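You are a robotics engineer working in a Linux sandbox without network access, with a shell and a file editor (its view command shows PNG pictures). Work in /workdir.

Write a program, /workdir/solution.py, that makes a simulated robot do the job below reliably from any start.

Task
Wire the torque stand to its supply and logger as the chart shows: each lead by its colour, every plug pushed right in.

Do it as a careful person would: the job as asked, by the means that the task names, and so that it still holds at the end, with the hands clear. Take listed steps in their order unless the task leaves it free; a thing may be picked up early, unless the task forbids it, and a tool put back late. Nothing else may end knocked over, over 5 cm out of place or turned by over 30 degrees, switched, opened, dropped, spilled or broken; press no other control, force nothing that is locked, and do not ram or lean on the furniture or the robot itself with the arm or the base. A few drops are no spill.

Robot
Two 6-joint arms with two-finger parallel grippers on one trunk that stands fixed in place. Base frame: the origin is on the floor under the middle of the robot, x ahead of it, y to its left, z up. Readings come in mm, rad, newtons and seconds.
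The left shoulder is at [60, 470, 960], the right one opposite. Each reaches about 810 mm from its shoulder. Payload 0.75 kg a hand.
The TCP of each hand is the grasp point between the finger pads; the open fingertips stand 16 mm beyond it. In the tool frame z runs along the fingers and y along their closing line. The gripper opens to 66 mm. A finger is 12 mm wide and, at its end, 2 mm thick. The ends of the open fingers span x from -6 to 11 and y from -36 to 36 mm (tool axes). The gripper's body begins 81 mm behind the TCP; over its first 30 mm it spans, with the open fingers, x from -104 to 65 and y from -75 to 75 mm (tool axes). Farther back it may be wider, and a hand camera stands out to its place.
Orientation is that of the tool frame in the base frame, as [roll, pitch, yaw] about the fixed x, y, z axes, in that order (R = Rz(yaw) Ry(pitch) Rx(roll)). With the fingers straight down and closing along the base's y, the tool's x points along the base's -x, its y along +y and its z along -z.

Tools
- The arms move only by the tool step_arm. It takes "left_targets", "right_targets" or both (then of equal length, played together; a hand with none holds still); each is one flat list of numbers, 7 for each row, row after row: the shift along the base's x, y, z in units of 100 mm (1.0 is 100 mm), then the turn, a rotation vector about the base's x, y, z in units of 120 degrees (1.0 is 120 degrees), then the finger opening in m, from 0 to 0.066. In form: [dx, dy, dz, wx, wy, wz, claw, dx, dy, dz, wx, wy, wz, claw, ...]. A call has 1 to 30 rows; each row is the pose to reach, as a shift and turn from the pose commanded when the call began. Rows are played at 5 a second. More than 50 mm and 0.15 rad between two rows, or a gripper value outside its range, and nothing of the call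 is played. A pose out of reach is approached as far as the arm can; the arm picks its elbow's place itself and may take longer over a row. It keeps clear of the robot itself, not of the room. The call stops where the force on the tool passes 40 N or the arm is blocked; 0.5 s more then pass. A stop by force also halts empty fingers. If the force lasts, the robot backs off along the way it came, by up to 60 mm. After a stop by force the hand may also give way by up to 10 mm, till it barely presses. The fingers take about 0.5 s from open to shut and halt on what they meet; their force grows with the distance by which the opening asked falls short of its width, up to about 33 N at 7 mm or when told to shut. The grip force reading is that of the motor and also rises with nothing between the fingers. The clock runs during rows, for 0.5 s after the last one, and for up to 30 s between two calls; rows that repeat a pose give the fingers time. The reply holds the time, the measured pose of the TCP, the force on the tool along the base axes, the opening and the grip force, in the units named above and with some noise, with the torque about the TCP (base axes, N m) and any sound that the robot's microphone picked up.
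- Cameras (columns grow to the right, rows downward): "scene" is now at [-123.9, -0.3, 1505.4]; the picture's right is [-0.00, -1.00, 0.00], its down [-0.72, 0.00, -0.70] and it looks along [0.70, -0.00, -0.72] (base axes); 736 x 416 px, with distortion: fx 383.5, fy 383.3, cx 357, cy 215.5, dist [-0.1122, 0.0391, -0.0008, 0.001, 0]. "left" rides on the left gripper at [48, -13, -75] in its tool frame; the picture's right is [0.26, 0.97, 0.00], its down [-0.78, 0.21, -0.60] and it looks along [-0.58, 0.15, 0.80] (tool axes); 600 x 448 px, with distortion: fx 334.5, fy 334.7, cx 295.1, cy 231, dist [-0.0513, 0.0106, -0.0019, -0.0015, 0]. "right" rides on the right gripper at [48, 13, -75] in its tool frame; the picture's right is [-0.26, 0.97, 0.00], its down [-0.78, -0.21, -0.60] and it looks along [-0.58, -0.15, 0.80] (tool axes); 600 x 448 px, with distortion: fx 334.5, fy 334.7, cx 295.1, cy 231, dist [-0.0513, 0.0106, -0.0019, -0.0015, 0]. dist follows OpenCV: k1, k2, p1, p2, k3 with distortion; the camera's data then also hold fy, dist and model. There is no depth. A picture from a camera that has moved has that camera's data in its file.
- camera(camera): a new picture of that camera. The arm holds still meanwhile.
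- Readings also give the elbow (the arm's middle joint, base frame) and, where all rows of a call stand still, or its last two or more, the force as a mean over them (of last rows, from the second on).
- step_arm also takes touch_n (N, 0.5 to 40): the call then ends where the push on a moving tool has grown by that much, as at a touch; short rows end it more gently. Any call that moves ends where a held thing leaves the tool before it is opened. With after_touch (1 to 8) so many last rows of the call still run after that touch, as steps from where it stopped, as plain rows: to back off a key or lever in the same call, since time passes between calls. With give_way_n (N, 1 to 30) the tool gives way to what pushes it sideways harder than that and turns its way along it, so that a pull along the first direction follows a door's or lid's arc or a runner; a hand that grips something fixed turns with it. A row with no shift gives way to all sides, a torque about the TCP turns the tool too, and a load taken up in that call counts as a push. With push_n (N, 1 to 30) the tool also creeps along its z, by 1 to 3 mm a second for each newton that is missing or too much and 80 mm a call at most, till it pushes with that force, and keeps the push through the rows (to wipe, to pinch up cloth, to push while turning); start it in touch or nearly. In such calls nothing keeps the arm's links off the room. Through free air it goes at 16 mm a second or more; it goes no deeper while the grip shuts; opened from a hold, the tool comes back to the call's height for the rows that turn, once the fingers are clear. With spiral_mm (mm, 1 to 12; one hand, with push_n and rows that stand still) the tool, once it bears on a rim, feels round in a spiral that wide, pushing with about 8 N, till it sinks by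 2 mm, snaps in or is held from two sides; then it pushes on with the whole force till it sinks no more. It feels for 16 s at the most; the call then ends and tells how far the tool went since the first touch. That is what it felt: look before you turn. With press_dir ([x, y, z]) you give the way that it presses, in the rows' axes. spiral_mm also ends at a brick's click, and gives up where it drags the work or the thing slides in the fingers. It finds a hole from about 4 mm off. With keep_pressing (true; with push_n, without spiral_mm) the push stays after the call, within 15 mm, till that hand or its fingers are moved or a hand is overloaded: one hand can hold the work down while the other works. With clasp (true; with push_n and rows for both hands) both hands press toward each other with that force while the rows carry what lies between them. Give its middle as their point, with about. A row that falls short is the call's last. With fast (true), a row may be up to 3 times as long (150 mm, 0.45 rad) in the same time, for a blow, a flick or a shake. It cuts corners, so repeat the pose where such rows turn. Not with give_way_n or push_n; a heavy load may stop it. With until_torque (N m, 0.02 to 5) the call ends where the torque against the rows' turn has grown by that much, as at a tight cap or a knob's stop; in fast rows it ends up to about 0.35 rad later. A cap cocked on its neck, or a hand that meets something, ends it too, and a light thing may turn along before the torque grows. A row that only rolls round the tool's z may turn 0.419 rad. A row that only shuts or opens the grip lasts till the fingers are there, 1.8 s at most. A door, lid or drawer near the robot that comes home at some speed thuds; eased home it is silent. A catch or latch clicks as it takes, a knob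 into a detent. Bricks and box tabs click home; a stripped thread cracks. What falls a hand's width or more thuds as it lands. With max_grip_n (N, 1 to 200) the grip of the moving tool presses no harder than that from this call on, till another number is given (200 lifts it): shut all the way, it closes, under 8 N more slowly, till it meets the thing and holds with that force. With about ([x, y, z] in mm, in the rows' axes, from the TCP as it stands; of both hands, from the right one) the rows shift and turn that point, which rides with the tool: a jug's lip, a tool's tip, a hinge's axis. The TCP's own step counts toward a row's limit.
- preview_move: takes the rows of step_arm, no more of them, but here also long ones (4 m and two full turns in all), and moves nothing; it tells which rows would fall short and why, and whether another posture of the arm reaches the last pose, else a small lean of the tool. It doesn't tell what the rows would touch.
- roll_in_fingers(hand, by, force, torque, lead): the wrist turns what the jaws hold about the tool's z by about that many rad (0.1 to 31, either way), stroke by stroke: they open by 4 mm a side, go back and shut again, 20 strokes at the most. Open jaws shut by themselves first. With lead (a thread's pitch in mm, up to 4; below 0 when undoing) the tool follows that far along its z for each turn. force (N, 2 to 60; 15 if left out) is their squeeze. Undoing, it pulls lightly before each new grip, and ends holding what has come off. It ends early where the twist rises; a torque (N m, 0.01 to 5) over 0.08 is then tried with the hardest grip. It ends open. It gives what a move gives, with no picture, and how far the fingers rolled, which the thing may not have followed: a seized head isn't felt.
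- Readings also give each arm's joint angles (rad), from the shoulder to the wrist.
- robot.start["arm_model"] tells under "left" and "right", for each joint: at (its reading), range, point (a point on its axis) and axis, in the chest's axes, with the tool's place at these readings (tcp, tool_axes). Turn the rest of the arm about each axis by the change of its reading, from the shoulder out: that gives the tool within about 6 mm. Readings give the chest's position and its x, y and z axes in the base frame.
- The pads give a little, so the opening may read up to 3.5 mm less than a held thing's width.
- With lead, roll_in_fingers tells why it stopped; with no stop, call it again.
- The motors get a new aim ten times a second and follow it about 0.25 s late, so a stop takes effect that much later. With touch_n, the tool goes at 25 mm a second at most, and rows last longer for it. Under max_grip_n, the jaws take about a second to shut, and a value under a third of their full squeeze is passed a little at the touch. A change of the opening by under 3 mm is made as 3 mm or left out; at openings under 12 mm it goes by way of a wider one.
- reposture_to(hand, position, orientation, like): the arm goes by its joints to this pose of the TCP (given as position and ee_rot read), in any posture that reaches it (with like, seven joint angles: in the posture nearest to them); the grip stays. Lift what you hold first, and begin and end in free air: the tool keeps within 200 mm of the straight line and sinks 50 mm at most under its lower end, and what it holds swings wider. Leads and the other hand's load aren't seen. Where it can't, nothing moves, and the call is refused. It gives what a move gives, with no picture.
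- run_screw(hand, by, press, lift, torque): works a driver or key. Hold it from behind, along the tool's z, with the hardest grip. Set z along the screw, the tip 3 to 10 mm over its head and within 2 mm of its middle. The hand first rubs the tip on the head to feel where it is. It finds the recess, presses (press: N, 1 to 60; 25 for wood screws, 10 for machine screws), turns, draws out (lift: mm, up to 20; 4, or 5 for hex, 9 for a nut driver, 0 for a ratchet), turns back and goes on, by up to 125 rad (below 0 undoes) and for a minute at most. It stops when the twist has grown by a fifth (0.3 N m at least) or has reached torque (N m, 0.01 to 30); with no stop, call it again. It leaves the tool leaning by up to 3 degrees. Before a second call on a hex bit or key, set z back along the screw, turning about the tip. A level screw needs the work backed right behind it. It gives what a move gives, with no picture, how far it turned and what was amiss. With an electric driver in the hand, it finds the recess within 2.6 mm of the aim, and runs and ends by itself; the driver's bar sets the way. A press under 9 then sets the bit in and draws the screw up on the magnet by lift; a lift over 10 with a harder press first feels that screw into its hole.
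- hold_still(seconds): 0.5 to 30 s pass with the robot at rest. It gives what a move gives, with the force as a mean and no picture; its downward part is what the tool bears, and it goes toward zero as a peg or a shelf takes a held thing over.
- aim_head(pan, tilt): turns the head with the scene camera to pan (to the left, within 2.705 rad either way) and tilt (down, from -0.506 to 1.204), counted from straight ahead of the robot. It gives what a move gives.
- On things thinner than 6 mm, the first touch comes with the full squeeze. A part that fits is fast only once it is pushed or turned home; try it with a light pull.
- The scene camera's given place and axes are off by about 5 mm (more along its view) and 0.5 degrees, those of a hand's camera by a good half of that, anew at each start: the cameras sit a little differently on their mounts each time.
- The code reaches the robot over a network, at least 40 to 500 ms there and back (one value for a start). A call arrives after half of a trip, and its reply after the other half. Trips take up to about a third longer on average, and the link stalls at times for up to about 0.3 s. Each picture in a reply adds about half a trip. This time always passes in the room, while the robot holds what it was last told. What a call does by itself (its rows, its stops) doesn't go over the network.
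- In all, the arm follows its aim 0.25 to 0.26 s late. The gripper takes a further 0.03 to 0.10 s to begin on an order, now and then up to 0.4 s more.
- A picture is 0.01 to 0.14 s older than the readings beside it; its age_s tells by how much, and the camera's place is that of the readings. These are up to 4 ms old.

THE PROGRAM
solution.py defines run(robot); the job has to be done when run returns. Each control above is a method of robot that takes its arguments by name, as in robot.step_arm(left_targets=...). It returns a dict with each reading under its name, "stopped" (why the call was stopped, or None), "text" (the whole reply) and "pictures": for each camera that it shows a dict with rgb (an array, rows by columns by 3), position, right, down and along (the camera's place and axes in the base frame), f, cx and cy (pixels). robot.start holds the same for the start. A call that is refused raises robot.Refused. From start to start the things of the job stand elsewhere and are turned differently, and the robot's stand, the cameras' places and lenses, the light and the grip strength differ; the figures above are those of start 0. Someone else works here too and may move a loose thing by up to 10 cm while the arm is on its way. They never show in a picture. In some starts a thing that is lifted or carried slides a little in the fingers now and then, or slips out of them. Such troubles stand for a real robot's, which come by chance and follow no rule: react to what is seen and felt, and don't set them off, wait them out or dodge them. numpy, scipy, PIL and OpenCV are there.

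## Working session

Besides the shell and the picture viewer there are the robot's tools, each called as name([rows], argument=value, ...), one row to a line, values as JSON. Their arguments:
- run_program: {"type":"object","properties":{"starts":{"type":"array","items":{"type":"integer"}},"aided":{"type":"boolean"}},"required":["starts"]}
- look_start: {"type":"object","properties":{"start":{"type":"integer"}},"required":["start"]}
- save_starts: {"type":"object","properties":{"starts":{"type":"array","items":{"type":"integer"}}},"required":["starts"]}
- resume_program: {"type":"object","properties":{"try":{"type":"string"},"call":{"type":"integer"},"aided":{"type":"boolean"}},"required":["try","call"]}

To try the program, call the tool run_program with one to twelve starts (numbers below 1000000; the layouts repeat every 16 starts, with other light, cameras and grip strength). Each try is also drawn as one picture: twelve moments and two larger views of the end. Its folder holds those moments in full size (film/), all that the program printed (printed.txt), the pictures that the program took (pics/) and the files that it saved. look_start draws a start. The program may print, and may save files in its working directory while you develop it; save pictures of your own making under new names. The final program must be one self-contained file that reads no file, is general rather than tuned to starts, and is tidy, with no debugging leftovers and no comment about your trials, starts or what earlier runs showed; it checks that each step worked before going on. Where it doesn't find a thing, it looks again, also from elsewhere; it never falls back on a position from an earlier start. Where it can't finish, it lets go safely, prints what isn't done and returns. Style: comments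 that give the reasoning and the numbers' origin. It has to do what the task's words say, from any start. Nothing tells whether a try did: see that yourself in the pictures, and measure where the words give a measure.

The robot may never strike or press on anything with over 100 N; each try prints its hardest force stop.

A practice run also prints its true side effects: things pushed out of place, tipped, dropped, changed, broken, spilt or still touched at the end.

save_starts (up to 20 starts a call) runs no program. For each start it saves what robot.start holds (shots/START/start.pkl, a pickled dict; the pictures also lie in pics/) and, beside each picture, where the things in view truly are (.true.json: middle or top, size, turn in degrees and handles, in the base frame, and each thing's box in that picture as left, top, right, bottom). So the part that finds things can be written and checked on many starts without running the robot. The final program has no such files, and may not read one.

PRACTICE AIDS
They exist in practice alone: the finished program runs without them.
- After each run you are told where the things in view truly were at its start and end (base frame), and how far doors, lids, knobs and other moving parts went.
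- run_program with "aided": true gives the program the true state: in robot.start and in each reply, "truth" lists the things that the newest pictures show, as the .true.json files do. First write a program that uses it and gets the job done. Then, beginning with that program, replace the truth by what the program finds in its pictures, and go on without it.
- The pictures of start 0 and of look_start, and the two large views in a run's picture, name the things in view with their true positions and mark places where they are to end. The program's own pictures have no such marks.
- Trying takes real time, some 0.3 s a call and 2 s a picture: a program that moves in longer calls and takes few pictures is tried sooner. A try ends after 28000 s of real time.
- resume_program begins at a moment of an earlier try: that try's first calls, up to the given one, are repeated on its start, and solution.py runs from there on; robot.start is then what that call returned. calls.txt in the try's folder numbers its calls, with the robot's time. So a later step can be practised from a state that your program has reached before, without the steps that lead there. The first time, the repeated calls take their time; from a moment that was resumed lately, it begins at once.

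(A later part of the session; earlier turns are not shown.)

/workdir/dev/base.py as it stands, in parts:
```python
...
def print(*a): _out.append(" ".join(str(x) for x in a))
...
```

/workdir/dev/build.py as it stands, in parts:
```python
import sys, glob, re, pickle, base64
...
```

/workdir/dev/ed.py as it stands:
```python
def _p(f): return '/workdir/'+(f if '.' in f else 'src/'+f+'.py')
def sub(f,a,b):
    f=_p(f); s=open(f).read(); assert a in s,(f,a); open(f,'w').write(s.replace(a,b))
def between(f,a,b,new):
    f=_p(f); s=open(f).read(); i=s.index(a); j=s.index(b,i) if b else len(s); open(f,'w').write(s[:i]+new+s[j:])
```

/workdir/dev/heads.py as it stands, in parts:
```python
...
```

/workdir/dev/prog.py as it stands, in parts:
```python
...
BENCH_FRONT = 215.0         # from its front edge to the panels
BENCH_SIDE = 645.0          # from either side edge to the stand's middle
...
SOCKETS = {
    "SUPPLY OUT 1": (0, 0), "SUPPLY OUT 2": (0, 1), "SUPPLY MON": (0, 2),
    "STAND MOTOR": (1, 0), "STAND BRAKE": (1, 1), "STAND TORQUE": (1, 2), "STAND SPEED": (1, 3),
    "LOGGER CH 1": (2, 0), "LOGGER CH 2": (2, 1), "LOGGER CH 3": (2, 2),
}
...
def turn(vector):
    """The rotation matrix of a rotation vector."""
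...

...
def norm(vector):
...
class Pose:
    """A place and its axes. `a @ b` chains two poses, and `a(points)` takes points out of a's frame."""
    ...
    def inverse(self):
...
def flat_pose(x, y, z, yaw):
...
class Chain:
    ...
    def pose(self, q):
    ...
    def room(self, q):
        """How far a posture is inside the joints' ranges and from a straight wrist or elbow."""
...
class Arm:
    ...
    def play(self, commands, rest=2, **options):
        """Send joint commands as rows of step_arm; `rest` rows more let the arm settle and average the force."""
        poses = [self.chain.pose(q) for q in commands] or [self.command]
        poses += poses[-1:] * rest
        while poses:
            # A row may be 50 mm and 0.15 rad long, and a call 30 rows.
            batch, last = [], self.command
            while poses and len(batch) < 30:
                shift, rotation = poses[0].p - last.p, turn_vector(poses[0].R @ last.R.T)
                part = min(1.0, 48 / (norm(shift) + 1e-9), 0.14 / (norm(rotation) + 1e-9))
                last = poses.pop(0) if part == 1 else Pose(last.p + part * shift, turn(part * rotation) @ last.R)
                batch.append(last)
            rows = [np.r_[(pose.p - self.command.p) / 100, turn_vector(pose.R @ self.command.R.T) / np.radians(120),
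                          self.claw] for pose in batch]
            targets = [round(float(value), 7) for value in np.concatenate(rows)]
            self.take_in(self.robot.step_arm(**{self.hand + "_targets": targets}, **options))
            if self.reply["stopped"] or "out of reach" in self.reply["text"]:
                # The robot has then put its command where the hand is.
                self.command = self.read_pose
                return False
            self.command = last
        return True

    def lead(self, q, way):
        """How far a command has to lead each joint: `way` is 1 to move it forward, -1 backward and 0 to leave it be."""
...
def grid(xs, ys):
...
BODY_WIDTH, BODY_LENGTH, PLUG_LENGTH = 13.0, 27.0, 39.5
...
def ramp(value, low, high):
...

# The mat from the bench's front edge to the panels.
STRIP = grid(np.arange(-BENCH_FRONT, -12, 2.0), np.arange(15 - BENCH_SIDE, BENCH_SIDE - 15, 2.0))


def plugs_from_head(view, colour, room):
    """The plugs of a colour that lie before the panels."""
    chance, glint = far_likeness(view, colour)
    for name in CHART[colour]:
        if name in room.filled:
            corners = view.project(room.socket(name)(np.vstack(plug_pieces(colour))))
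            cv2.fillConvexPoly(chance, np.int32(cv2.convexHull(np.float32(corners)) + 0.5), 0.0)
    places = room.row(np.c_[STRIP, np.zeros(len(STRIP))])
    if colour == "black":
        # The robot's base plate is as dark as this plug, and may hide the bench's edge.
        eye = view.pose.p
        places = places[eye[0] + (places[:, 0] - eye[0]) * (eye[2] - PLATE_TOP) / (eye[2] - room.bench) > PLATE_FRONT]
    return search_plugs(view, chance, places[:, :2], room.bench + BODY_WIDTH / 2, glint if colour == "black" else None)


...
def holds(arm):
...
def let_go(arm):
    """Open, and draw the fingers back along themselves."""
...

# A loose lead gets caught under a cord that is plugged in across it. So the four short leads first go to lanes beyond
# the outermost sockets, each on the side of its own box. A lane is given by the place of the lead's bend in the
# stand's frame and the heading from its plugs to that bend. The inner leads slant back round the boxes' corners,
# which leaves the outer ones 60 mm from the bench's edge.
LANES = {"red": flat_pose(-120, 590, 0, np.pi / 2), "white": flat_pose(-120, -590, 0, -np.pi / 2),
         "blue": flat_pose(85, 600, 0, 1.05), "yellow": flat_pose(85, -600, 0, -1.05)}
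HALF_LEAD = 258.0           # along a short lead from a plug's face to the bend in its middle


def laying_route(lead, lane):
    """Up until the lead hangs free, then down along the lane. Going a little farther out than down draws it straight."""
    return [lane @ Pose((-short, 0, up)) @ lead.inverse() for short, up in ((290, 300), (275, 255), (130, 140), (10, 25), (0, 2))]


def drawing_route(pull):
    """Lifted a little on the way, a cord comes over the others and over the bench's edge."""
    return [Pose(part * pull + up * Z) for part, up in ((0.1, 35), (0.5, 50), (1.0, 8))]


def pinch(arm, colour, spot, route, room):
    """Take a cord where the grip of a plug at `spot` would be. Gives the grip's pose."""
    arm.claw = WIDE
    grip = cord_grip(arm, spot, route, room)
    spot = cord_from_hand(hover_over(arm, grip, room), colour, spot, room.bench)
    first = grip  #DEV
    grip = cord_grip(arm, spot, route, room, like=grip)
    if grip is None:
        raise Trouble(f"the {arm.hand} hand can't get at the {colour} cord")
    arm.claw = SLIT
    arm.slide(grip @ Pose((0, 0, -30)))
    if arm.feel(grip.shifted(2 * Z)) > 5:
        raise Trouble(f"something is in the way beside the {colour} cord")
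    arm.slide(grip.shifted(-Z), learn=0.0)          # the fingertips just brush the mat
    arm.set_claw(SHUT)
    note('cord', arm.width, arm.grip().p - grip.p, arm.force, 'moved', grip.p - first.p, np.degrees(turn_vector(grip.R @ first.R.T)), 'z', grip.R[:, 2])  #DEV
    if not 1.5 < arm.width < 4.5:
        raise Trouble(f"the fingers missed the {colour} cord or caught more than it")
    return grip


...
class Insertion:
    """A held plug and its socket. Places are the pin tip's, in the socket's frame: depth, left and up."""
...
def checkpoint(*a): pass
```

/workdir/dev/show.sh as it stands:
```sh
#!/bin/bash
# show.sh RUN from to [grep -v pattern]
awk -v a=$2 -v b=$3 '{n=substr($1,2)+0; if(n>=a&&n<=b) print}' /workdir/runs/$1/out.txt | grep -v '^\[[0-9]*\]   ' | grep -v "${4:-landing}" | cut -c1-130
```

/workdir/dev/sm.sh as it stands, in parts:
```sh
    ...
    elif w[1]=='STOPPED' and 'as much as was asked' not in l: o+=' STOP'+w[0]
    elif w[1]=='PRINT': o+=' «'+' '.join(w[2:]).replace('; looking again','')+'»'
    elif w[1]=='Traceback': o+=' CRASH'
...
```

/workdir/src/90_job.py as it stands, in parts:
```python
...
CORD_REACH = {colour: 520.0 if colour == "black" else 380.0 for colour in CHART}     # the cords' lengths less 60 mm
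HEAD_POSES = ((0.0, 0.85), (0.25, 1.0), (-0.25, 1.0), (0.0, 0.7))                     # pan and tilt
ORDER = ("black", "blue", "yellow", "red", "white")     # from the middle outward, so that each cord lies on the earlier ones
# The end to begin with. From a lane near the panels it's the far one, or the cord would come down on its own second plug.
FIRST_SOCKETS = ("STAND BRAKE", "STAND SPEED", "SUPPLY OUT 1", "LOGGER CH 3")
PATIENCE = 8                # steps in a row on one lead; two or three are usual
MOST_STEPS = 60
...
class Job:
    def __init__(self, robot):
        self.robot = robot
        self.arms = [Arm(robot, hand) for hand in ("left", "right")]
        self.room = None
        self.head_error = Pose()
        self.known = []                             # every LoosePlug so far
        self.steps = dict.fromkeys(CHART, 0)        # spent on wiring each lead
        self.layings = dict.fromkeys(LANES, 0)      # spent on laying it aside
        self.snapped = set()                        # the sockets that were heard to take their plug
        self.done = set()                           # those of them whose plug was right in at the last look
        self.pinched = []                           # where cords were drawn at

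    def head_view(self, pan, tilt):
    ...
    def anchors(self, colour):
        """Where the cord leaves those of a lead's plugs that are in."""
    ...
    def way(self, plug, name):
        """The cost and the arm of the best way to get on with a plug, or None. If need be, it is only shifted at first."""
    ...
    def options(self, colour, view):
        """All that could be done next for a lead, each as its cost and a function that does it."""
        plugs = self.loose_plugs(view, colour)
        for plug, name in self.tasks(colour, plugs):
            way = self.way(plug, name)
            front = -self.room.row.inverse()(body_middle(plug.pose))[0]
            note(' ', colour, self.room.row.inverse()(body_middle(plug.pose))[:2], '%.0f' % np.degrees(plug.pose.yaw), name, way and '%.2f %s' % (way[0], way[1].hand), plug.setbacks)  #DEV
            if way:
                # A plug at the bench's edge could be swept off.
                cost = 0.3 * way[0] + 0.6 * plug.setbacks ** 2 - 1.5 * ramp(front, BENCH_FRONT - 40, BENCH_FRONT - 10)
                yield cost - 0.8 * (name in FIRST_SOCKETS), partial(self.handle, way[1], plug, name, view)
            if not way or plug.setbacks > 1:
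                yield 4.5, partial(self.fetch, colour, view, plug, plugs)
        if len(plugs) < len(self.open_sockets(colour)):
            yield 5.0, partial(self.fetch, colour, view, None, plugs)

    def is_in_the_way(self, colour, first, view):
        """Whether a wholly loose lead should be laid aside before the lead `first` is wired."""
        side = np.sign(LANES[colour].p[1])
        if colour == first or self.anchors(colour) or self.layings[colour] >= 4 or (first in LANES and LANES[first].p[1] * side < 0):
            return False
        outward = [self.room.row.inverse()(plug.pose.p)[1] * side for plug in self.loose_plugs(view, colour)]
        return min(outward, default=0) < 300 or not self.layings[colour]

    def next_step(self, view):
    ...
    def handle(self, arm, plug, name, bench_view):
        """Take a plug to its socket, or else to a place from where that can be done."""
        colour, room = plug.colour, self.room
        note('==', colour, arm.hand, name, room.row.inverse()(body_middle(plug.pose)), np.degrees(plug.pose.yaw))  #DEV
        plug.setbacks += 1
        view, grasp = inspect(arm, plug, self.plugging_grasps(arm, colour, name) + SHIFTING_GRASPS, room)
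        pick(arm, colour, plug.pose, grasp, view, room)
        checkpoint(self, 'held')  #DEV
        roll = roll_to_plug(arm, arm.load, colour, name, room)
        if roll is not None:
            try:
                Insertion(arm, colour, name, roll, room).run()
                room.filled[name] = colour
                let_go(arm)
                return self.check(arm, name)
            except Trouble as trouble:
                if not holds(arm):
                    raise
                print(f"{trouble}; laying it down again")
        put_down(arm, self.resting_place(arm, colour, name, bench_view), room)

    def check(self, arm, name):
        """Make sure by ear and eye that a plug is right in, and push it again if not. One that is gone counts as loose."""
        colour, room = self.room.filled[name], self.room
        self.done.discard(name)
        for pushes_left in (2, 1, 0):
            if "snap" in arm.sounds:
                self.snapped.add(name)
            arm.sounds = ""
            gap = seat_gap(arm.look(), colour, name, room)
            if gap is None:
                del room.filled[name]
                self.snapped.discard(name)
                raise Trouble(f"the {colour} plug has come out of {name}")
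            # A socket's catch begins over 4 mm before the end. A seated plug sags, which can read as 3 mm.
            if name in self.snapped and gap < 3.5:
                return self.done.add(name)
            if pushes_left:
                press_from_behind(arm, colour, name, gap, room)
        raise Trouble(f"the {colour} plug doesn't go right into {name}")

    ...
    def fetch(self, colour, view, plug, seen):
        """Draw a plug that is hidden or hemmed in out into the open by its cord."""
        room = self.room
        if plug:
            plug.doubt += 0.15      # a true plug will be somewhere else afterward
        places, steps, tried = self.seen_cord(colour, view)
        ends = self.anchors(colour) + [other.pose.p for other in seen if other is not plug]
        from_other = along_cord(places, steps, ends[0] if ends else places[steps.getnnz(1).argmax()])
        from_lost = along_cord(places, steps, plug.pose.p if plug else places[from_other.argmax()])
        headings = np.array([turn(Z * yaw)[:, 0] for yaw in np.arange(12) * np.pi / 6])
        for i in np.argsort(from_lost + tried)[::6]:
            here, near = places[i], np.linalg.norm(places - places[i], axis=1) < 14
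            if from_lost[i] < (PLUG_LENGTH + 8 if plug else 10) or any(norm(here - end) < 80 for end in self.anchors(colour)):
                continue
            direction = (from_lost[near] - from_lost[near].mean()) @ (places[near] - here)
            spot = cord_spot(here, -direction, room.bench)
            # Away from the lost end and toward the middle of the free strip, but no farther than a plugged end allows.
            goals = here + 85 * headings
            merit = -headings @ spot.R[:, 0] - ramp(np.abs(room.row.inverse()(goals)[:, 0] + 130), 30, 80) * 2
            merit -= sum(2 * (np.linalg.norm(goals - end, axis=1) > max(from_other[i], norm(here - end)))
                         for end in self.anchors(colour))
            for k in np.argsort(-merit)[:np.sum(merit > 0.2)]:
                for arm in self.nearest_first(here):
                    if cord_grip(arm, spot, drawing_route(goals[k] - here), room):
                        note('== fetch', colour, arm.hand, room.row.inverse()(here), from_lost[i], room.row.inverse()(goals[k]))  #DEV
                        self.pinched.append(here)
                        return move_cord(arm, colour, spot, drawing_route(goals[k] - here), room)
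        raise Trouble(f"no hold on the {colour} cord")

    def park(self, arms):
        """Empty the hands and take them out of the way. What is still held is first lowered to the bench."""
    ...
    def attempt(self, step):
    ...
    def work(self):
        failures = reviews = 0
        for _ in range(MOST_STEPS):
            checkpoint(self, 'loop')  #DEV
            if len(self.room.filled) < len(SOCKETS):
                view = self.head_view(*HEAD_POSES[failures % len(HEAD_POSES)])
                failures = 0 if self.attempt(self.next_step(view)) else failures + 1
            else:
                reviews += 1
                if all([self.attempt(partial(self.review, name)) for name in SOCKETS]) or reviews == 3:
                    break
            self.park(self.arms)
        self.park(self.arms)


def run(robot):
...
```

```bash
cd /workdir/dev; cat > /tmp/e.py <<'E'
from ed import *
sub('30_arm','''                # The robot has then put its command where the hand is.
                self.command = self.read_pose
''','''                # The robot has then put its command where it holds the hand still.
                self.command = self.chain.pose(self.q + self.lead(self.q, 0))
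''')
sub('70_plugs','''# The mat from the bench's front edge to the panels.
STRIP = grid(np.arange(-BENCH_FRONT, -12, 2.0), np.arange(15 - BENCH_SIDE, BENCH_SIDE - 15, 2.0))
''','''# The mat from the bench's front edge to the panels, and what the boxes don't hide from the head at their sides.
STRIP = grid(np.arange(-BENCH_FRONT, 190, 2.0), np.arange(15 - BENCH_SIDE, BENCH_SIDE - 15, 2.0))
STRIP = STRIP[STRIP[:, 0] < np.maximum(-12, 1.2 * (np.abs(STRIP[:, 1]) - 372))]
''')
sub('70_plugs','"""The plugs of a colour that lie before the panels."""','"""The plugs of a colour that lie on the mat."""')
between('85_hand','# A loose lead gets caught','def drawing_route','''# A loose lead gets caught under a cord that is plugged in across it. So the four short leads first go to lanes beyond
# the outermost sockets, each on the side of its own box. A lane is given by the place of the lead's bend in the
# stand's frame and the heading from its plugs to that bend. The leads that are wired last slant back beside the
# boxes as far as the arms reach, which leaves the other two 50 mm from the bench's edge.
LANES = {"red": flat_pose(140, 610, 0, 0.85), "white": flat_pose(140, -610, 0, -0.85),
         "blue": flat_pose(-125, 570, 0, np.pi / 2), "yellow": flat_pose(-125, -570, 0, -np.pi / 2)}
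HALF_LEAD = 258.0           # along a short lead from a plug's face to the bend in its middle


def laying_route(lead, lane):
    """Up until the lead hangs free, then down along the lane, leaning to reach. Going farther out than down draws it straight."""
    return [lane @ Pose((-short, 0, up), turn(-Y * lean)) @ lead.inverse()
            for short, up, lean in ((290, 300, 0), (275, 255, 0), (130, 140, 0.25), (10, 25, 0.45), (0, 8, 0.45))]


''')
sub('85_hand','''    if not 1.5 < arm.width < 4.5:
''','''    if not (1.5 < arm.width < 4.5 or holds(arm)):          # its plug does as well
''')
sub('90_job','''# The end to begin with. From a lane near the panels it's the far one, or the cord would come down on its own second plug.
FIRST_SOCKETS = ("STAND BRAKE", "STAND SPEED", "SUPPLY OUT 1", "LOGGER CH 3")
''','')
sub('90_job','''                # A plug at the bench's edge could be swept off.
                cost = 0.3 * way[0] + 0.6 * plug.setbacks ** 2 - 1.5 * ramp(front, BENCH_FRONT - 40, BENCH_FRONT - 10)
                yield cost - 0.8 * (name in FIRST_SOCKETS), partial(self.handle, way[1], plug, name, view)
''','''                # A plug at the bench's edge could be swept off. Else the socket far from the lane goes first,
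                # or the cord would come down on its own second plug.
                urgency = 1.5 * ramp(front, BENCH_FRONT - 30, BENCH_FRONT - 10) + 0.8 * name.startswith("STAND")
                yield 0.3 * way[0] + 0.6 * plug.setbacks ** 2 - urgency, partial(self.handle, way[1], plug, name, view)
''')
sub('90_job','''            try:
                Insertion(arm, colour, name, roll, room).run()
                room.filled[name] = colour
                let_go(arm)
                return self.check(arm, name)
            except Trouble as trouble:
                if not holds(arm):
                    raise
                print(f"{trouble}; laying it down again")
''','''            try:
                Insertion(arm, colour, name, roll, room).run()
                room.filled[name] = colour
                let_go(arm)
                return self.check(arm, name)
            except Trouble as trouble:
                if not holds(arm):
                    room.filled[name] = colour          # it may have stayed in the socket; a review will tell
                    raise
                print(f"{trouble}; laying it down again")
''')
sub('90_job','''f"the {colour} plug has come out of {name}"''','''f"the {colour} plug is not in {name}"''')
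sub('90_job','''        self.pinched = []  ''','''        self.reviews = dict.fromkeys(SOCKETS, 0)    # spent on a socket that was in doubt
        self.pinched = []  ''')
between('90_job','''        failures = reviews = 0''','''            self.park(self.arms)
        self.park''','''        failures = rounds = 0
        for _ in range(MOST_STEPS):
            checkpoint(self, 'loop')  #DEV
            doubtful = [name for name in self.room.filled if name not in self.done and self.reviews[name] < 3]
            if doubtful:
                self.reviews[doubtful[0]] += 1
                self.attempt(partial(self.review, doubtful[0]))
            elif len(self.room.filled) < len(SOCKETS):
                view = self.head_view(*HEAD_POSES[failures % len(HEAD_POSES)])
                failures = 0 if self.attempt(self.next_step(view)) else failures + 1
            else:
                rounds += 1
                if all([self.attempt(partial(self.review, name)) for name in SOCKETS]) or rounds == 3:
                    break
''')
sub('90_job','''        headings = np.array([turn(Z * yaw)[:, 0] for yaw in np.arange(12) * np.pi / 6])
        for i in np.argsort(from_lost + tried)[::6]:
            here, near = places[i], np.linalg.norm(places - places[i], axis=1) < 14
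            if from_lost[i] < (PLUG_LENGTH + 8 if plug else 10) or any(norm(here - end) < 80 for end in self.anchors(colour)):
                continue
''','''        if plug:
            # Where the lead's two halves touch, the tracing cuts across. What lies right behind the plug is its own half.
            behind = plug.pose.inverse()(places)
            own = np.abs(behind[:, 1]) < np.minimum(-0.2 * behind[:, 0], 20)
            from_other = np.where(own, np.maximum(from_other, CORD_REACH[colour] - from_lost), from_other)
        headings = np.array([turn(Z * yaw)[:, 0] for yaw in np.arange(12) * np.pi / 6])
        for i in np.argsort(from_lost + tried)[::6]:
            here, near = places[i], np.linalg.norm(places - places[i], axis=1) < 14
            # Near a plugged end the cord is in the air.
            if from_lost[i] < (PLUG_LENGTH + 8 if plug else 10) or any(norm(here - end) < 80 for end in self.anchors(colour)):
                continue
''')
sub('90_job','min(outward, default=0) < 300','min(outward, default=0) < 270')
E
PYTHONPATH=$PYTHONPATH:. python3 /tmp/e.py; cd ..; sed -i "s/(name in FIRST_SOCKETS)/name.startswith('STAND')/" dev/u3.py; python3 dev/build.py; sed -n '/def work/,/^def run/p' src/90_job.py; PYTHONPATH=$PYTHONPATH:dev python3 dev/u3.py 2>&1 | cut -c1-200 | tail -20
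```

```text
    def work(self):
        failures = rounds = 0
        for _ in range(MOST_STEPS):
            checkpoint(self, 'loop')  #DEV
            doubtful = [name for name in self.room.filled if name not in self.done and self.reviews[name] < 3]
            if doubtful:
                self.reviews[doubtful[0]] += 1
                self.attempt(partial(self.review, doubtful[0]))
            elif len(self.room.filled) < len(SOCKETS):
                view = self.head_view(*HEAD_POSES[failures % len(HEAD_POSES)])
                failures = 0 if self.attempt(self.next_step(view)) else failures + 1
            else:
                rounds += 1
                if all([self.attempt(partial(self.review, name)) for name in SOCKETS]) or rounds == 3:
                    break
            self.park(self.arms)
        self.park(self.arms)


def run(robot):
0 redl n5 z0.00,0.00 d258 c71 | whir n5 z0.00,0.00 d253 c31 | blul n5 z0.11,-0.10 d258 c9 | yelr n5 z0.15,0.03 d244 c12 0.6l* 0.5l 0.5r 0.7r* 0.6l* 0.5l 0.6r 0.7r* 2.3
1 redl n5 z0.00,0.00 d256 c6 | whir n5 z0.00,0.00 d253 c25 | blul n5 z0.00,0.00 d258 c51 | yelr n5 z0.15,0.02 d240 c10 0.6l* 0.5l 0.5r 0.6r* 0.6l* 0.5l 0.5r 0.6r* 1.4
2 redl n5 z0.00,0.00 d232 c54 | whir n5 z0.00,0.00 d248 c62 | blul n5 z0.00,0.00 d258 c3 | yelr n5 z0.28,0.10 d250 c8 0.6l* 0.5l 0.6r 1.7r* 0.6l* 0.5l 0.6r 0.7r* 2.9
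3 redl n5 z0.00,0.00 d253 c26 | whir n3 z0.00,0.00 d116 c8 | blul n5 z0.00,0.00 d258 c5 | yelr n5 z0.23,0.18 d242 c2 0.6l* 0.5l 0.5r 0.6r* 0.7l* 0.5l 0.5r 0.6r* 3.2
4 redl n5 z0.00,0.00 d254 c81 | whir n5 z0.00,0.00 d256 c80 | blul n5 z0.00,0.00 d258 c24 | yelr n5 z0.05,0.14 d258 c4 0.6l* 0.5l 0.5r 0.7r* 0.6l* 0.5l 0.5r 0.6r* 1.7
5 redl n5 z0.00,0.00 d256 c83 | whir n5 z0.00,0.00 d249 c17 | blul n5 z0.15,0.01 d258 c6 | yelr n5 z0.13,0.07 d258 c5 0.7l* 0.5l 0.5r 0.6r* 0.7l* 0.6l 0.5r 0.6r* 2.0
6 redl n5 z0.00,0.00 d248 c35 | whir n5 z0.00,0.00 d258 c26 | blul n5 z0.00,0.00 d254 c3 | yelr n5 z0.00,0.00 d258 c19 0.6l* 0.5l 0.5r 0.7r* 0.7l* 0.5l 0.5r 0.6r* 2.1
7 redl n5 z-0.28,-0.08 d255 c5 | whir n5 z0.00,0.00 d256 c60 | blul n5 z0.17,-0.12 d257 c4 | yelr n5 z0.45,0.05 d244 c13 0.5l* 0.4l 0.5r 0.6r* 0.6l* 0.4l 0.5r 0.6r* 3.3
8 redl n5 z0.00,0.00 d253 c58 | whir n5 z0.00,0.00 d259 c77 | blul n5 z0.00,0.00 d258 c30 | yelr n5 z0.00,0.00 d247 c27 0.6l* 0.5l 0.5r 0.7r* 0.7l* 0.5l 0.5r 0.6r* 2.3
9 redl n5 z0.00,0.00 d256 c46 | whir n5 z0.00,0.00 d255 c82 | blul n5 z0.15,-0.02 d258 c6 | yelr n5 z0.13,0.07 d243 c11 0.5l* 0.5l 0.5r 0.7r* 0.6l* 0.5l 0.6r 0.7r* 2.4
10 redl n5 z0.00,0.00 d255 c65 | whir n5 z0.00,0.00 d252 c82 | blul n5 z0.14,0.06 d258 c5 | yelr n5 z0.00,0.00 d249 c47 0.6l* 0.5l 0.5r 0.6r* 0.6l* 0.5l 0.5r 0.6r* 2.1
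11 redl n5 z0.00,0.00 d254 c48 | whir n5 z0.00,0.00 d250 c47 | blul n5 z0.30,-0.02 d253 c6 | yelr n5 z0.15,0.03 d239 c10 0.6l* 0.4l 0.4r 0.6r* 0.8l* 0.4l 0.5r 0.8r* 2.5
12 redl n3 z0.00,0.00 d202 c11 | whir n5 z0.00,0.00 d253 c51 | blul n5 z0.15,-0.01 d258 c9 | yelr n5 z0.14,0.04 d240 c8 0.6l* 0.5l 0.5r 0.6r* 0.6l* 0.5l 0.5r 0.6r* 1.9
13 redl n5 z0.00,0.00 d254 c82 | whir n5 z0.15,0.00 d253 c102 | blul n5 z0.15,0.00 d258 c8 | yelr n5 z0.00,0.00 d254 c57 0.7l* 0.5l 0.5r 0.7r* 0.7l* 0.6l 0.5r 0.6r* 2.1
14 redl n5 z0.00,0.00 d251 c60 | whir n5 z0.00,0.00 d251 c65 | blul n5 z0.15,-0.00 d257 c9 | yelr n5 z0.15,0.26 d245 c4 0.6l* 0.5l 0.5r 0.6r* 0.6l* 0.5l 0.5r 0.6r* 2.2
15 redl n5 z0.00,0.00 d252 c4 | whir n5 z0.00,0.00 d251 c26 | blul n5 z0.15,-0.00 d258 c8 | yelr n5 z0.00,0.00 d245 c20 0.6l* 0.5l 0.5r 0.6r* 0.6l* 0.5l 0.5r 0.6r* 2.1
```

```bash
cd /workdir; python3 dev/build.py dev
```

```text
(no output)
```

run_program(starts=[2,5,15,11])

```text
start 2: the program ran to its end; ended at 1464 s after 781 calls; force stops 0; side effects: none; picture: runs/028_start2/film.png
truly, at the start (base frame, mm): red lead middle [326.0, 432.0, 742.0]; red plug middle [354.0, 302.0, 746.0], turned 21.0 degrees; red plug middle [390.0, 316.0, 746.0], turned 21.0 degrees; blue lead middle [502.0, 446.0, 743.0]; blue plug middle [456.0, 318.0, 746.0], turned -17.0 degrees; blue plug middle [493.0, 307.0, 746.0], turned -17.0 degrees; black lead middle [433.0, 69.0, 742.0]; black plug middle [441.0, 220.0, 746.0], turned 16.0 degrees; black plug middle [478.0, 230.0, 746.0], turned 16.0 degrees; yellow lead middle [481.0, -124.0, 743.0]; yellow plug middle [435.0, -4.0, 746.0], turned 15.0 degrees; yellow plug middle [471.0, 6.0, 746.0], turned 15.0 degrees; white lead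 middle [349.0, -260.0, 743.0]; white plug middle [365.0, -127.0, 746.0], turned -15.0 degrees; white plug middle [402.0, -137.0, 746.0], turned -15.0 degrees
truly, at the end (base frame, mm): red lead middle [395.0, 302.0, 760.0]; red plug middle [510.0, 181.0, 782.0], turned 90.0 degrees; red plug middle [509.0, 420.0, 781.0], turned 90.0 degrees; blue lead middle [388.0, 244.0, 762.0]; blue plug middle [510.0, 360.0, 782.0], turned -90.0 degrees; blue plug middle [509.0, 127.0, 782.0], turned -90.0 degrees; black lead middle [390.0, 106.0, 755.0]; black plug middle [512.0, 300.0, 782.0], turned -89.0 degrees; black plug middle [512.0, -100.0, 782.0], turned -90.0 degrees; yellow lead middle [393.0, -68.0, 759.0]; yellow plug middle [512.0, 19.0, 782.0], turned -90.0 degrees; yellow plug middle [512.0, -160.0, 782.0], turned -90.0 degrees; white lead middle [405.0, -74.0, 763.0]; white plug middle [512.0, 73.0, 782.0], turned -90.0 degrees; white plug middle [512.0, -220.0, 782.0], turned -90.0 degrees
all five leads are wired

start 5: the program ran to its end; ended at 1352 s after 727 calls; force stops 1, the hardest at 40 N; side effects: none; picture: runs/028_start5/film.png
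truly, at the start (base frame, mm): red lead middle [377.0, 332.0, 743.0]; red plug middle [372.0, 200.0, 746.0], turned 6.0 degrees; red plug middle [409.0, 204.0, 746.0], turned 6.0 degrees; blue lead middle [478.0, 113.0, 743.0]; blue plug middle [429.0, -16.0, 746.0], turned -13.0 degrees; blue plug middle [466.0, -24.0, 746.0], turned -13.0 degrees; black lead middle [344.0, -197.0, 742.0]; black plug middle [336.0, -30.0, 746.0], turned -4.0 degrees; black plug middle [374.0, -33.0, 746.0], turned -4.0 degrees; yellow lead middle [472.0, -281.0, 744.0]; yellow plug middle [461.0, -154.0, 746.0], turned -3.0 degrees; yellow plug middle [499.0, -156.0, 746.0], turned -3.0 degrees; white lead middle [476.0, -389.0, 743.0]; white plug middle [454.0, -257.0, 746.0], turned 1.0 degrees; white plug middle [492.0, -256.0, 746.0], turned 1.0 degrees
truly, at the end (base frame, mm): red lead middle [394.0, 153.0, 761.0]; red plug middle [509.0, 31.0, 782.0], turned 89.0 degrees; red plug middle [510.0, 270.0, 782.0], turned 90.0 degrees; blue lead middle [388.0, 93.0, 758.0]; blue plug middle [509.0, -23.0, 782.0], turned 90.0 degrees; blue plug middle [509.0, 210.0, 782.0], turned 90.0 degrees; black lead middle [387.0, -49.0, 756.0]; black plug middle [512.0, 150.0, 782.0], turned -89.0 degrees; black plug middle [512.0, -250.0, 782.0], turned -90.0 degrees; yellow lead middle [393.0, -220.0, 758.0]; yellow plug middle [512.0, -131.0, 782.0], turned -90.0 degrees; yellow plug middle [512.0, -310.0, 782.0], turned -90.0 degrees; white lead middle [405.0, -225.0, 762.0]; white plug middle [512.0, -77.0, 782.0], turned -90.0 degrees; white plug middle [512.0, -370.0, 782.0], turned -90.0 degrees
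all five leads are wired

start 15: the program ran to its end; ended at 1157 s after 595 calls; force stops 0; side effects: none; picture: runs/028_start15/film.png
truly, at the start (base frame, mm): red lead middle [401.0, 342.0, 743.0]; red plug middle [327.0, 233.0, 746.0], turned -26.0 degrees; red plug middle [361.0, 216.0, 746.0], turned -26.0 degrees; blue lead middle [433.0, 274.0, 744.0]; blue plug middle [394.0, 144.0, 746.0], turned -12.0 degrees; blue plug middle [432.0, 137.0, 746.0], turned -12.0 degrees; black lead middle [315.0, -91.0, 742.0]; black plug middle [340.0, 51.0, 746.0], turned 5.0 degrees; black plug middle [378.0, 54.0, 746.0], turned 5.0 degrees; yellow lead middle [395.0, -193.0, 743.0]; yellow plug middle [380.0, -64.0, 746.0], turned -2.0 degrees; yellow plug middle [418.0, -66.0, 746.0], turned -2.0 degrees; white lead middle [289.0, -349.0, 743.0]; white plug middle [295.0, -215.0, 746.0], turned -11.0 degrees; white plug middle [332.0, -222.0, 746.0], turned -11.0 degrees
truly, at the end (base frame, mm): red lead middle [344.0, 202.0, 761.0]; red plug middle [459.0, 81.0, 782.0], turned 90.0 degrees; red plug middle [459.0, 320.0, 782.0], turned 90.0 degrees; blue lead middle [337.0, 141.0, 758.0]; blue plug middle [459.0, 27.0, 782.0], turned 89.0 degrees; blue plug middle [459.0, 260.0, 781.0], turned 90.0 degrees; black lead middle [351.0, 12.0, 756.0]; black plug middle [462.0, 200.0, 782.0], turned -90.0 degrees; black plug middle [462.0, -200.0, 782.0], turned -90.0 degrees; yellow lead middle [343.0, -171.0, 758.0]; yellow plug middle [462.0, -81.0, 782.0], turned -90.0 degrees; yellow plug middle [462.0, -260.0, 782.0], turned -90.0 degrees; white lead middle [356.0, -174.0, 763.0]; white plug middle [462.0, -27.0, 782.0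], turned -90.0 degrees; white plug middle [462.0, -320.0, 782.0], turned -90.0 degrees
all five leads are wired

start 11: the program ran to its end; ended at 1317 s after 701 calls; force stops 2, the hardest at 40 N; side effects: none; picture: runs/028_start11/film.png
truly, at the start (base frame, mm): red lead middle [299.0, 395.0, 743.0]; red plug middle [263.0, 268.0, 746.0], turned -7.0 degrees; red plug middle [301.0, 263.0, 746.0], turned -7.0 degrees; blue lead middle [395.0, 203.0, 743.0]; blue plug middle [347.0, 85.0, 746.0], turned -33.0 degrees; blue plug middle [379.0, 65.0, 746.0], turned -33.0 degrees; black lead middle [318.0, -9.0, 742.0]; black plug middle [283.0, 154.0, 746.0], turned 6.0 degrees; black plug middle [321.0, 158.0, 746.0], turned 6.0 degrees; yellow lead middle [367.0, -311.0, 743.0]; yellow plug middle [330.0, -187.0, 746.0], turned 8.0 degrees; yellow plug middle [368.0, -181.0, 746.0], turned 8.0 degrees; white lead middle [302.0, -402.0, 743.0]; white plug middle [268.0, -272.0, 746.0], turned 6.0 degrees; white plug middle [306.0, -268.0, 746.0], turned 6.0 degrees
truly, at the end (base frame, mm): red lead middle [294.0, 204.0, 760.0]; red plug middle [409.0, 81.0, 782.0], turned 90.0 degrees; red plug middle [410.0, 320.0, 782.0], turned 90.0 degrees; blue lead middle [289.0, 133.0, 758.0]; blue plug middle [409.0, 27.0, 782.0], turned 89.0 degrees; blue plug middle [409.0, 260.0, 782.0], turned 90.0 degrees; black lead middle [288.0, 0.0, 755.0]; black plug middle [412.0, 200.0, 782.0], turned -90.0 degrees; black plug middle [412.0, -200.0, 782.0], turned -90.0 degrees; yellow lead middle [293.0, -171.0, 759.0]; yellow plug middle [412.0, -81.0, 782.0], turned -90.0 degrees; yellow plug middle [412.0, -260.0, 782.0],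 turned -90.0 degrees; white lead middle [305.0, -174.0, 764.0]; white plug middle [412.0, -27.0, 782.0], turned -90.0 degrees; white plug middle [411.0, -320.0, 783.0], turned -89.0 degrees
all five leads are wired
```

```bash
cd /workdir; cp -r src bak/src7; sed -i "s/.replace('; looking again','')/.replace('; looking again','').replace('; the commanded pose is now the measured one','')/" dev/sm.sh; dev/sm.sh 028; python3 dev/heads.py 3 028_start2:200-900 028_start5:200-900 028_start11:200-900
```

```text
028_start11: [67]^red [82]^whi [97]^blu [112]^yel [127]blaL+ [169]blaL~ [189]blaRs gap[233]7.29 gap[252]7.65 STOP[265] gap[269]6.22 «the black plug doesn't go right into LOGGER CH 1» gap[273]5.87+ STOP[286] [294]bluL+ [336]bluL+ [379]yelR gap[423]4.50+ [439]yelR+ [482]redL+ [523]redL~ [546]redL+ [588]whiR+ [632]whiR+ «all five leads are wired»
028_start15: [64]^red [79]^whi [94]^blu [109]^yel [124]blaLs+ [167]blaR+ [207]bluL+ [247]bluL+ [287]yelR+ [328]yelR+ [368]redL+ [410]redL~ [431]redL+ [472]whiR+ [512]whiR~ [533]whiR+ «all five leads are wired»
028_start2: [65]^red [80]^whi [95]^blu [110]^yel [125]blaLs+ [170]blaL~ [190]blaR+ [230]bluL+ [274]bluL+ [318]yelRmmmm+ [391]yelR+ [435]redL+ [475]redLs~ [499]redL+ [540]whiR~ [561]whiLmmmmmmmmm gap[680]4.81+ [697]whiR~ [718]whiR+ «all five leads are wired»
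028_start5: [63]^red [78]^whi [93]^blu [108]^yel [123]blaL+ [168]blaRsmmmmm gap[258]7.59 STOP[274] gap[277]7.61 gap[296]6.97 «the black plug doesn't go right into LOGGER CH 1» gap[300]6.74 gap[319]5.52+ STOP[330] [338]bluL+ [380]bluL+ [421]yelR+ [462]yelR+ [502]redL+
  [545] fetch red left [-19 346 2.] 13.42 [-93.08 304.32 2 ] [561]redL+ [601]whiR+ [643]whiR~ [664]whiR+ «all five leads are wired»
```

View /workdir/tmp/a.png

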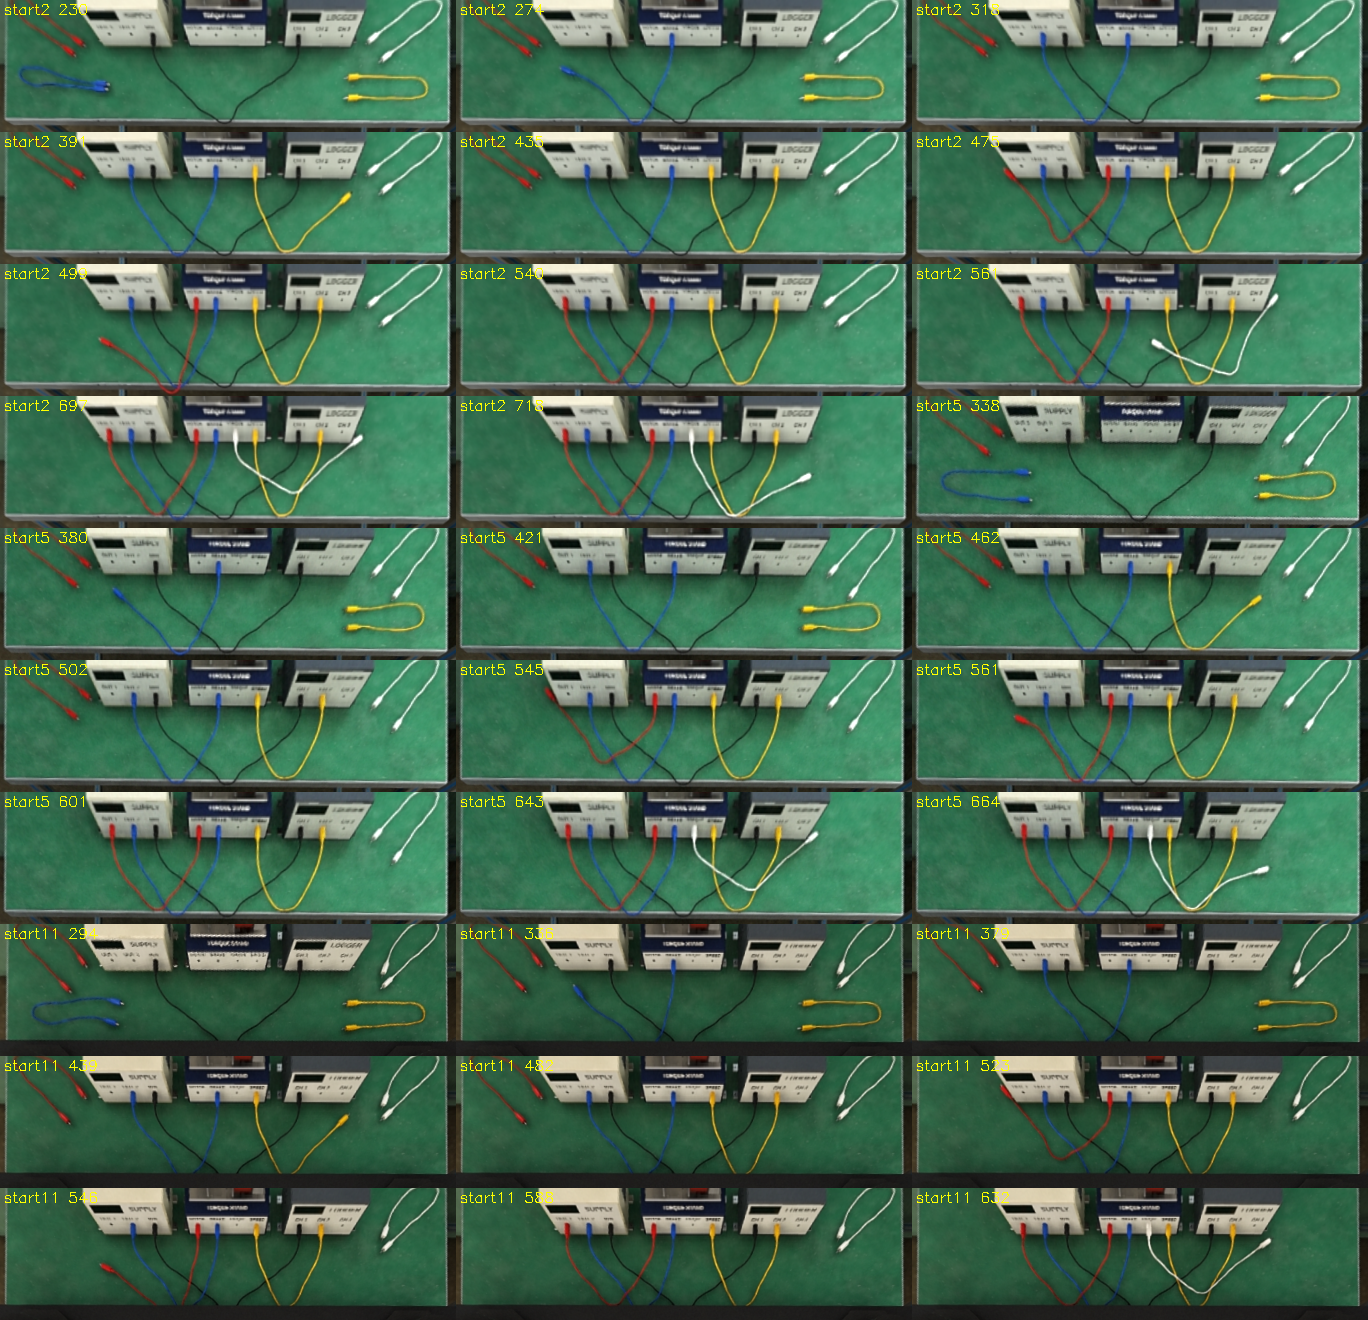

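```bash
cd /workdir; f="landing\|step -13\|step -8\|step -4\|covering\|hover"; dev/show.sh 028_start11 189 292 "$f" | cut -c1-90 | sed 's/  */ /g'; python3 dev/v.py 028_start11 1.3 4 200,150,230,230 199 201 203 233 028_start5 178 180 182 258
```

```text
[189] == black right LOGGER CH 1 [-73. 104. 6.5] 36.00
[193] near [-0.35 0. -0.36] 0.45 z 6.14 offset 0
[196] down [-0.55 0. 0.29] [-1.16 -3.71 1.78]
[197] shut 11.90
[199] slid? 0.21 0.36 [-0.18 0.52 -0.01] [-0.14 4.58 -1.28]
[199] load [-0.18 0.52 -0.01] [-0.14 4.58 -1.28] 0.36 SLID 11.90
[201] load [-0.15 0. -0.26] [-0.04 0.03 -0.06] 0.36 11.90
[203] load [ 0.01 -0.18 0.07] [-0.57 0.01 0.53] 0.36 11.90
[203] marks [ 0.33 -0.1 ] [ 0.18 -0.03]
[207] step 1.20 [-0.2 6.16 -0.36] [-5.28 -2.86 2.89]
[208] press 7 [-0.12 6.09 -0.62] [-8.11 -1.44 1.81] 11.90
[208] RANGE -0.32
[214] step 1.20 [ 0.79 0.17 -0.94] [-3.22 -2.95 1.85]
[215] press 7 [ 1.29 -0. -1.04] [-6.14 -2.28 -0.11] 11.90
[216] press 7 [ 2.34 -0.23 -1.42] [-6.58 -1.62 -0.91] 11.90
[217] press 7 [ 2.44 -0.29 -1.42] [-7.37 -1.76 -0.94] 11.90
[218] press 11 [ 4.24 -0.52 -1.46] [-9.68 -0.58 0.18] 11.90
[219] press 14 [ 7.05 -0.21 -1.35] [-11.83 -1.1 -0.32] 11.90
[220] press 17 [ 7.5 -0.31 -1.38] [-18.82 -1.78 3.41] 11.90
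[221] press 20 [ 7.61 -0.43 -1.37] [-23.3 -3.55 3.29] 11.90
[222] press 23 [ 7.89 -0.43 -1.44] [-29.27 -2.66 4.81] 11.90
[223] press 26 [ 7.89 -0.41 -1.43] [-30.28 -2.86 5.71] 11.90
[224] press 29 [ 8.21 -0.6 -1.57] [-35.42 -1.5 4.77] 11.90
[225] press 29 [ 8.21 -0.6 -1.57] [-35.15 -1.66 5.3 ] 11.90
[226] press 29 [ 8.21 -0.5 -1.57] [-35.07 -1.69 4.76] 11.90
[227] press 29 [ 8.31 -0.5 -1.57] [-34.77 -1.43 4.82] 11.90
[228] press 29 [ 8.31 -0.51 -1.57] [-34.11 -2.45 6.01] 11.90
[229] press 32 [ 8.31 -0.4 -1.57] [-36.09 -2.54 5.44] 11.90
[233] seat LOGGER CH 1 7.29 0.75
[236] behind 6.20
[237] press 11 [ 6.81 -0.1 -0. ] [-12.29 -0.85 1.53] 6.20
[238] press 14 [ 6.99 -0.06 -0. ] [-17.1 -2.99 2.97] 6.20
[239] press 17 [ 6.99 -0.06 -0. ] [-21.04 -3.92 2.99] 6.20
[240] press 20 [ 7.29 -0.35 0.1 ] [-23.6 -2. 2.39] 6.20
[241] press 23 [ 7.39 -0.31 0.1 ] [-27.53 -2.57 2.14] 6.20
[242] press 26 [ 7.88 -0.75 0.25] [-29.46 -2.09 3.26] 6.20
[243] press 29 [ 7.98 -0.51 0.25] [-30.88 -1.42 5.13] 6.20
[244] press 32 [ 8.09 -0.52 0.25] [-33.87 -1.94 4.21] 6.20
[245] press 35 [ 8.18 -0.25 0.25] [-39.28 -4.22 3.65] 6.20
[246] press 35 [ 8.18 -0.25 0.25] [-39.04 -4.87 3.69] 6.20
[247] press 35 [ 8.18 -0.15 0.25] [-39.16 -4.56 4.09] 6.20
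[248] press 35 [ 8.18 -0.15 0.35] [-39.28 -4.63 3.98] 6.20
[252] seat LOGGER CH 1 7.65 0.79
[255] behind 5.70
[256] press 11 [ 6.41 0.05 -0.05] [-12.1 -2.42 0.75] 5.70
[257] press 14 [ 6.81 -0.47 -0.25] [-17.75 -1.62 1.55] 5.70
[258] press 17 [ 6.91 -0.41 -0.15] [-20.43 -3.31 1.15] 5.70
[259] press 20 [ 7.22 -0.61 -0.05] [-23.29 -2.17 2.29] 5.70
[260] press 23 [ 7.32 -0.43 -0.05] [-26.68 -3.35 2.15] 5.70
[261] press 26 [ 7.83 -1.07 0.4 ] [-27.78 -1.04 2.91] 5.70
[262] press 29 [ 7.91 -0.66 0.3 ] [-30.96 -1.68 3.04] 5.70
[263] press 32 [ 8.33 -0.78 0.6 ] [-33.52 -1.33 5.23] 5.70
[264] press 35 [ 9.36 -0.73 1. ] [-38.16 -3.61 6.98] 5.70
[265] STOPPED stopped in row 3 (right hand): the force on the tool passed its limit at 40 
[265] press 35 [ 8.98 -0.96 1.31] [-39.62 -4.24 6.08] 5.70
[269] seat LOGGER CH 1 6.22 0.80
[269] PRINT the black plug doesn't go right into LOGGER CH 1; looking again
[273] seat LOGGER CH 1 5.87 0.67
[276] behind 6.20
[277] press 11 [ 8.43 -0.6 0.2 ] [-12.26 -2.13 0.78] 6.20
[278] press 14 [ 8.5 -1. -0. ] [-18.57 -2.37 1.5 ] 6.20
[279] press 17 [ 8.6 -1.1 -0.1] [-22.37 -3.56 2.79] 6.20
[280] press 20 [ 8.71 -1.01 0. ] [-23.07 -1.2 1.84] 6.20
[281] press 23 [ 8.81 -1.04 0. ] [-27.32 -2.96 2.26] 6.20
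[282] press 26 [ 8.81 -0.8 -0.1 ] [-28.73 -3.23 1.69] 6.20
[283] press 29 [ 9.62 -0.81 0.5 ] [-31.68 -3.07 3.52] 6.20
[284] press 32 [10.64 -1.21 0.71] [-32.91 -2.38 4.93] 5.90
[285] TEXT heard: snap
[285] press 35 [13.31 -1.01 2.57] [-34.33 -1.88 3.03] 5.70
[286] STOPPED stopped in row 3 (right hand): the force on the tool passed its limit at 40 
[286] press 35 [12.98 -0.7 2.36] [-39.52 -4.46 5.04] 5.70
[290] seat LOGGER CH 1 0.80 0.78
```

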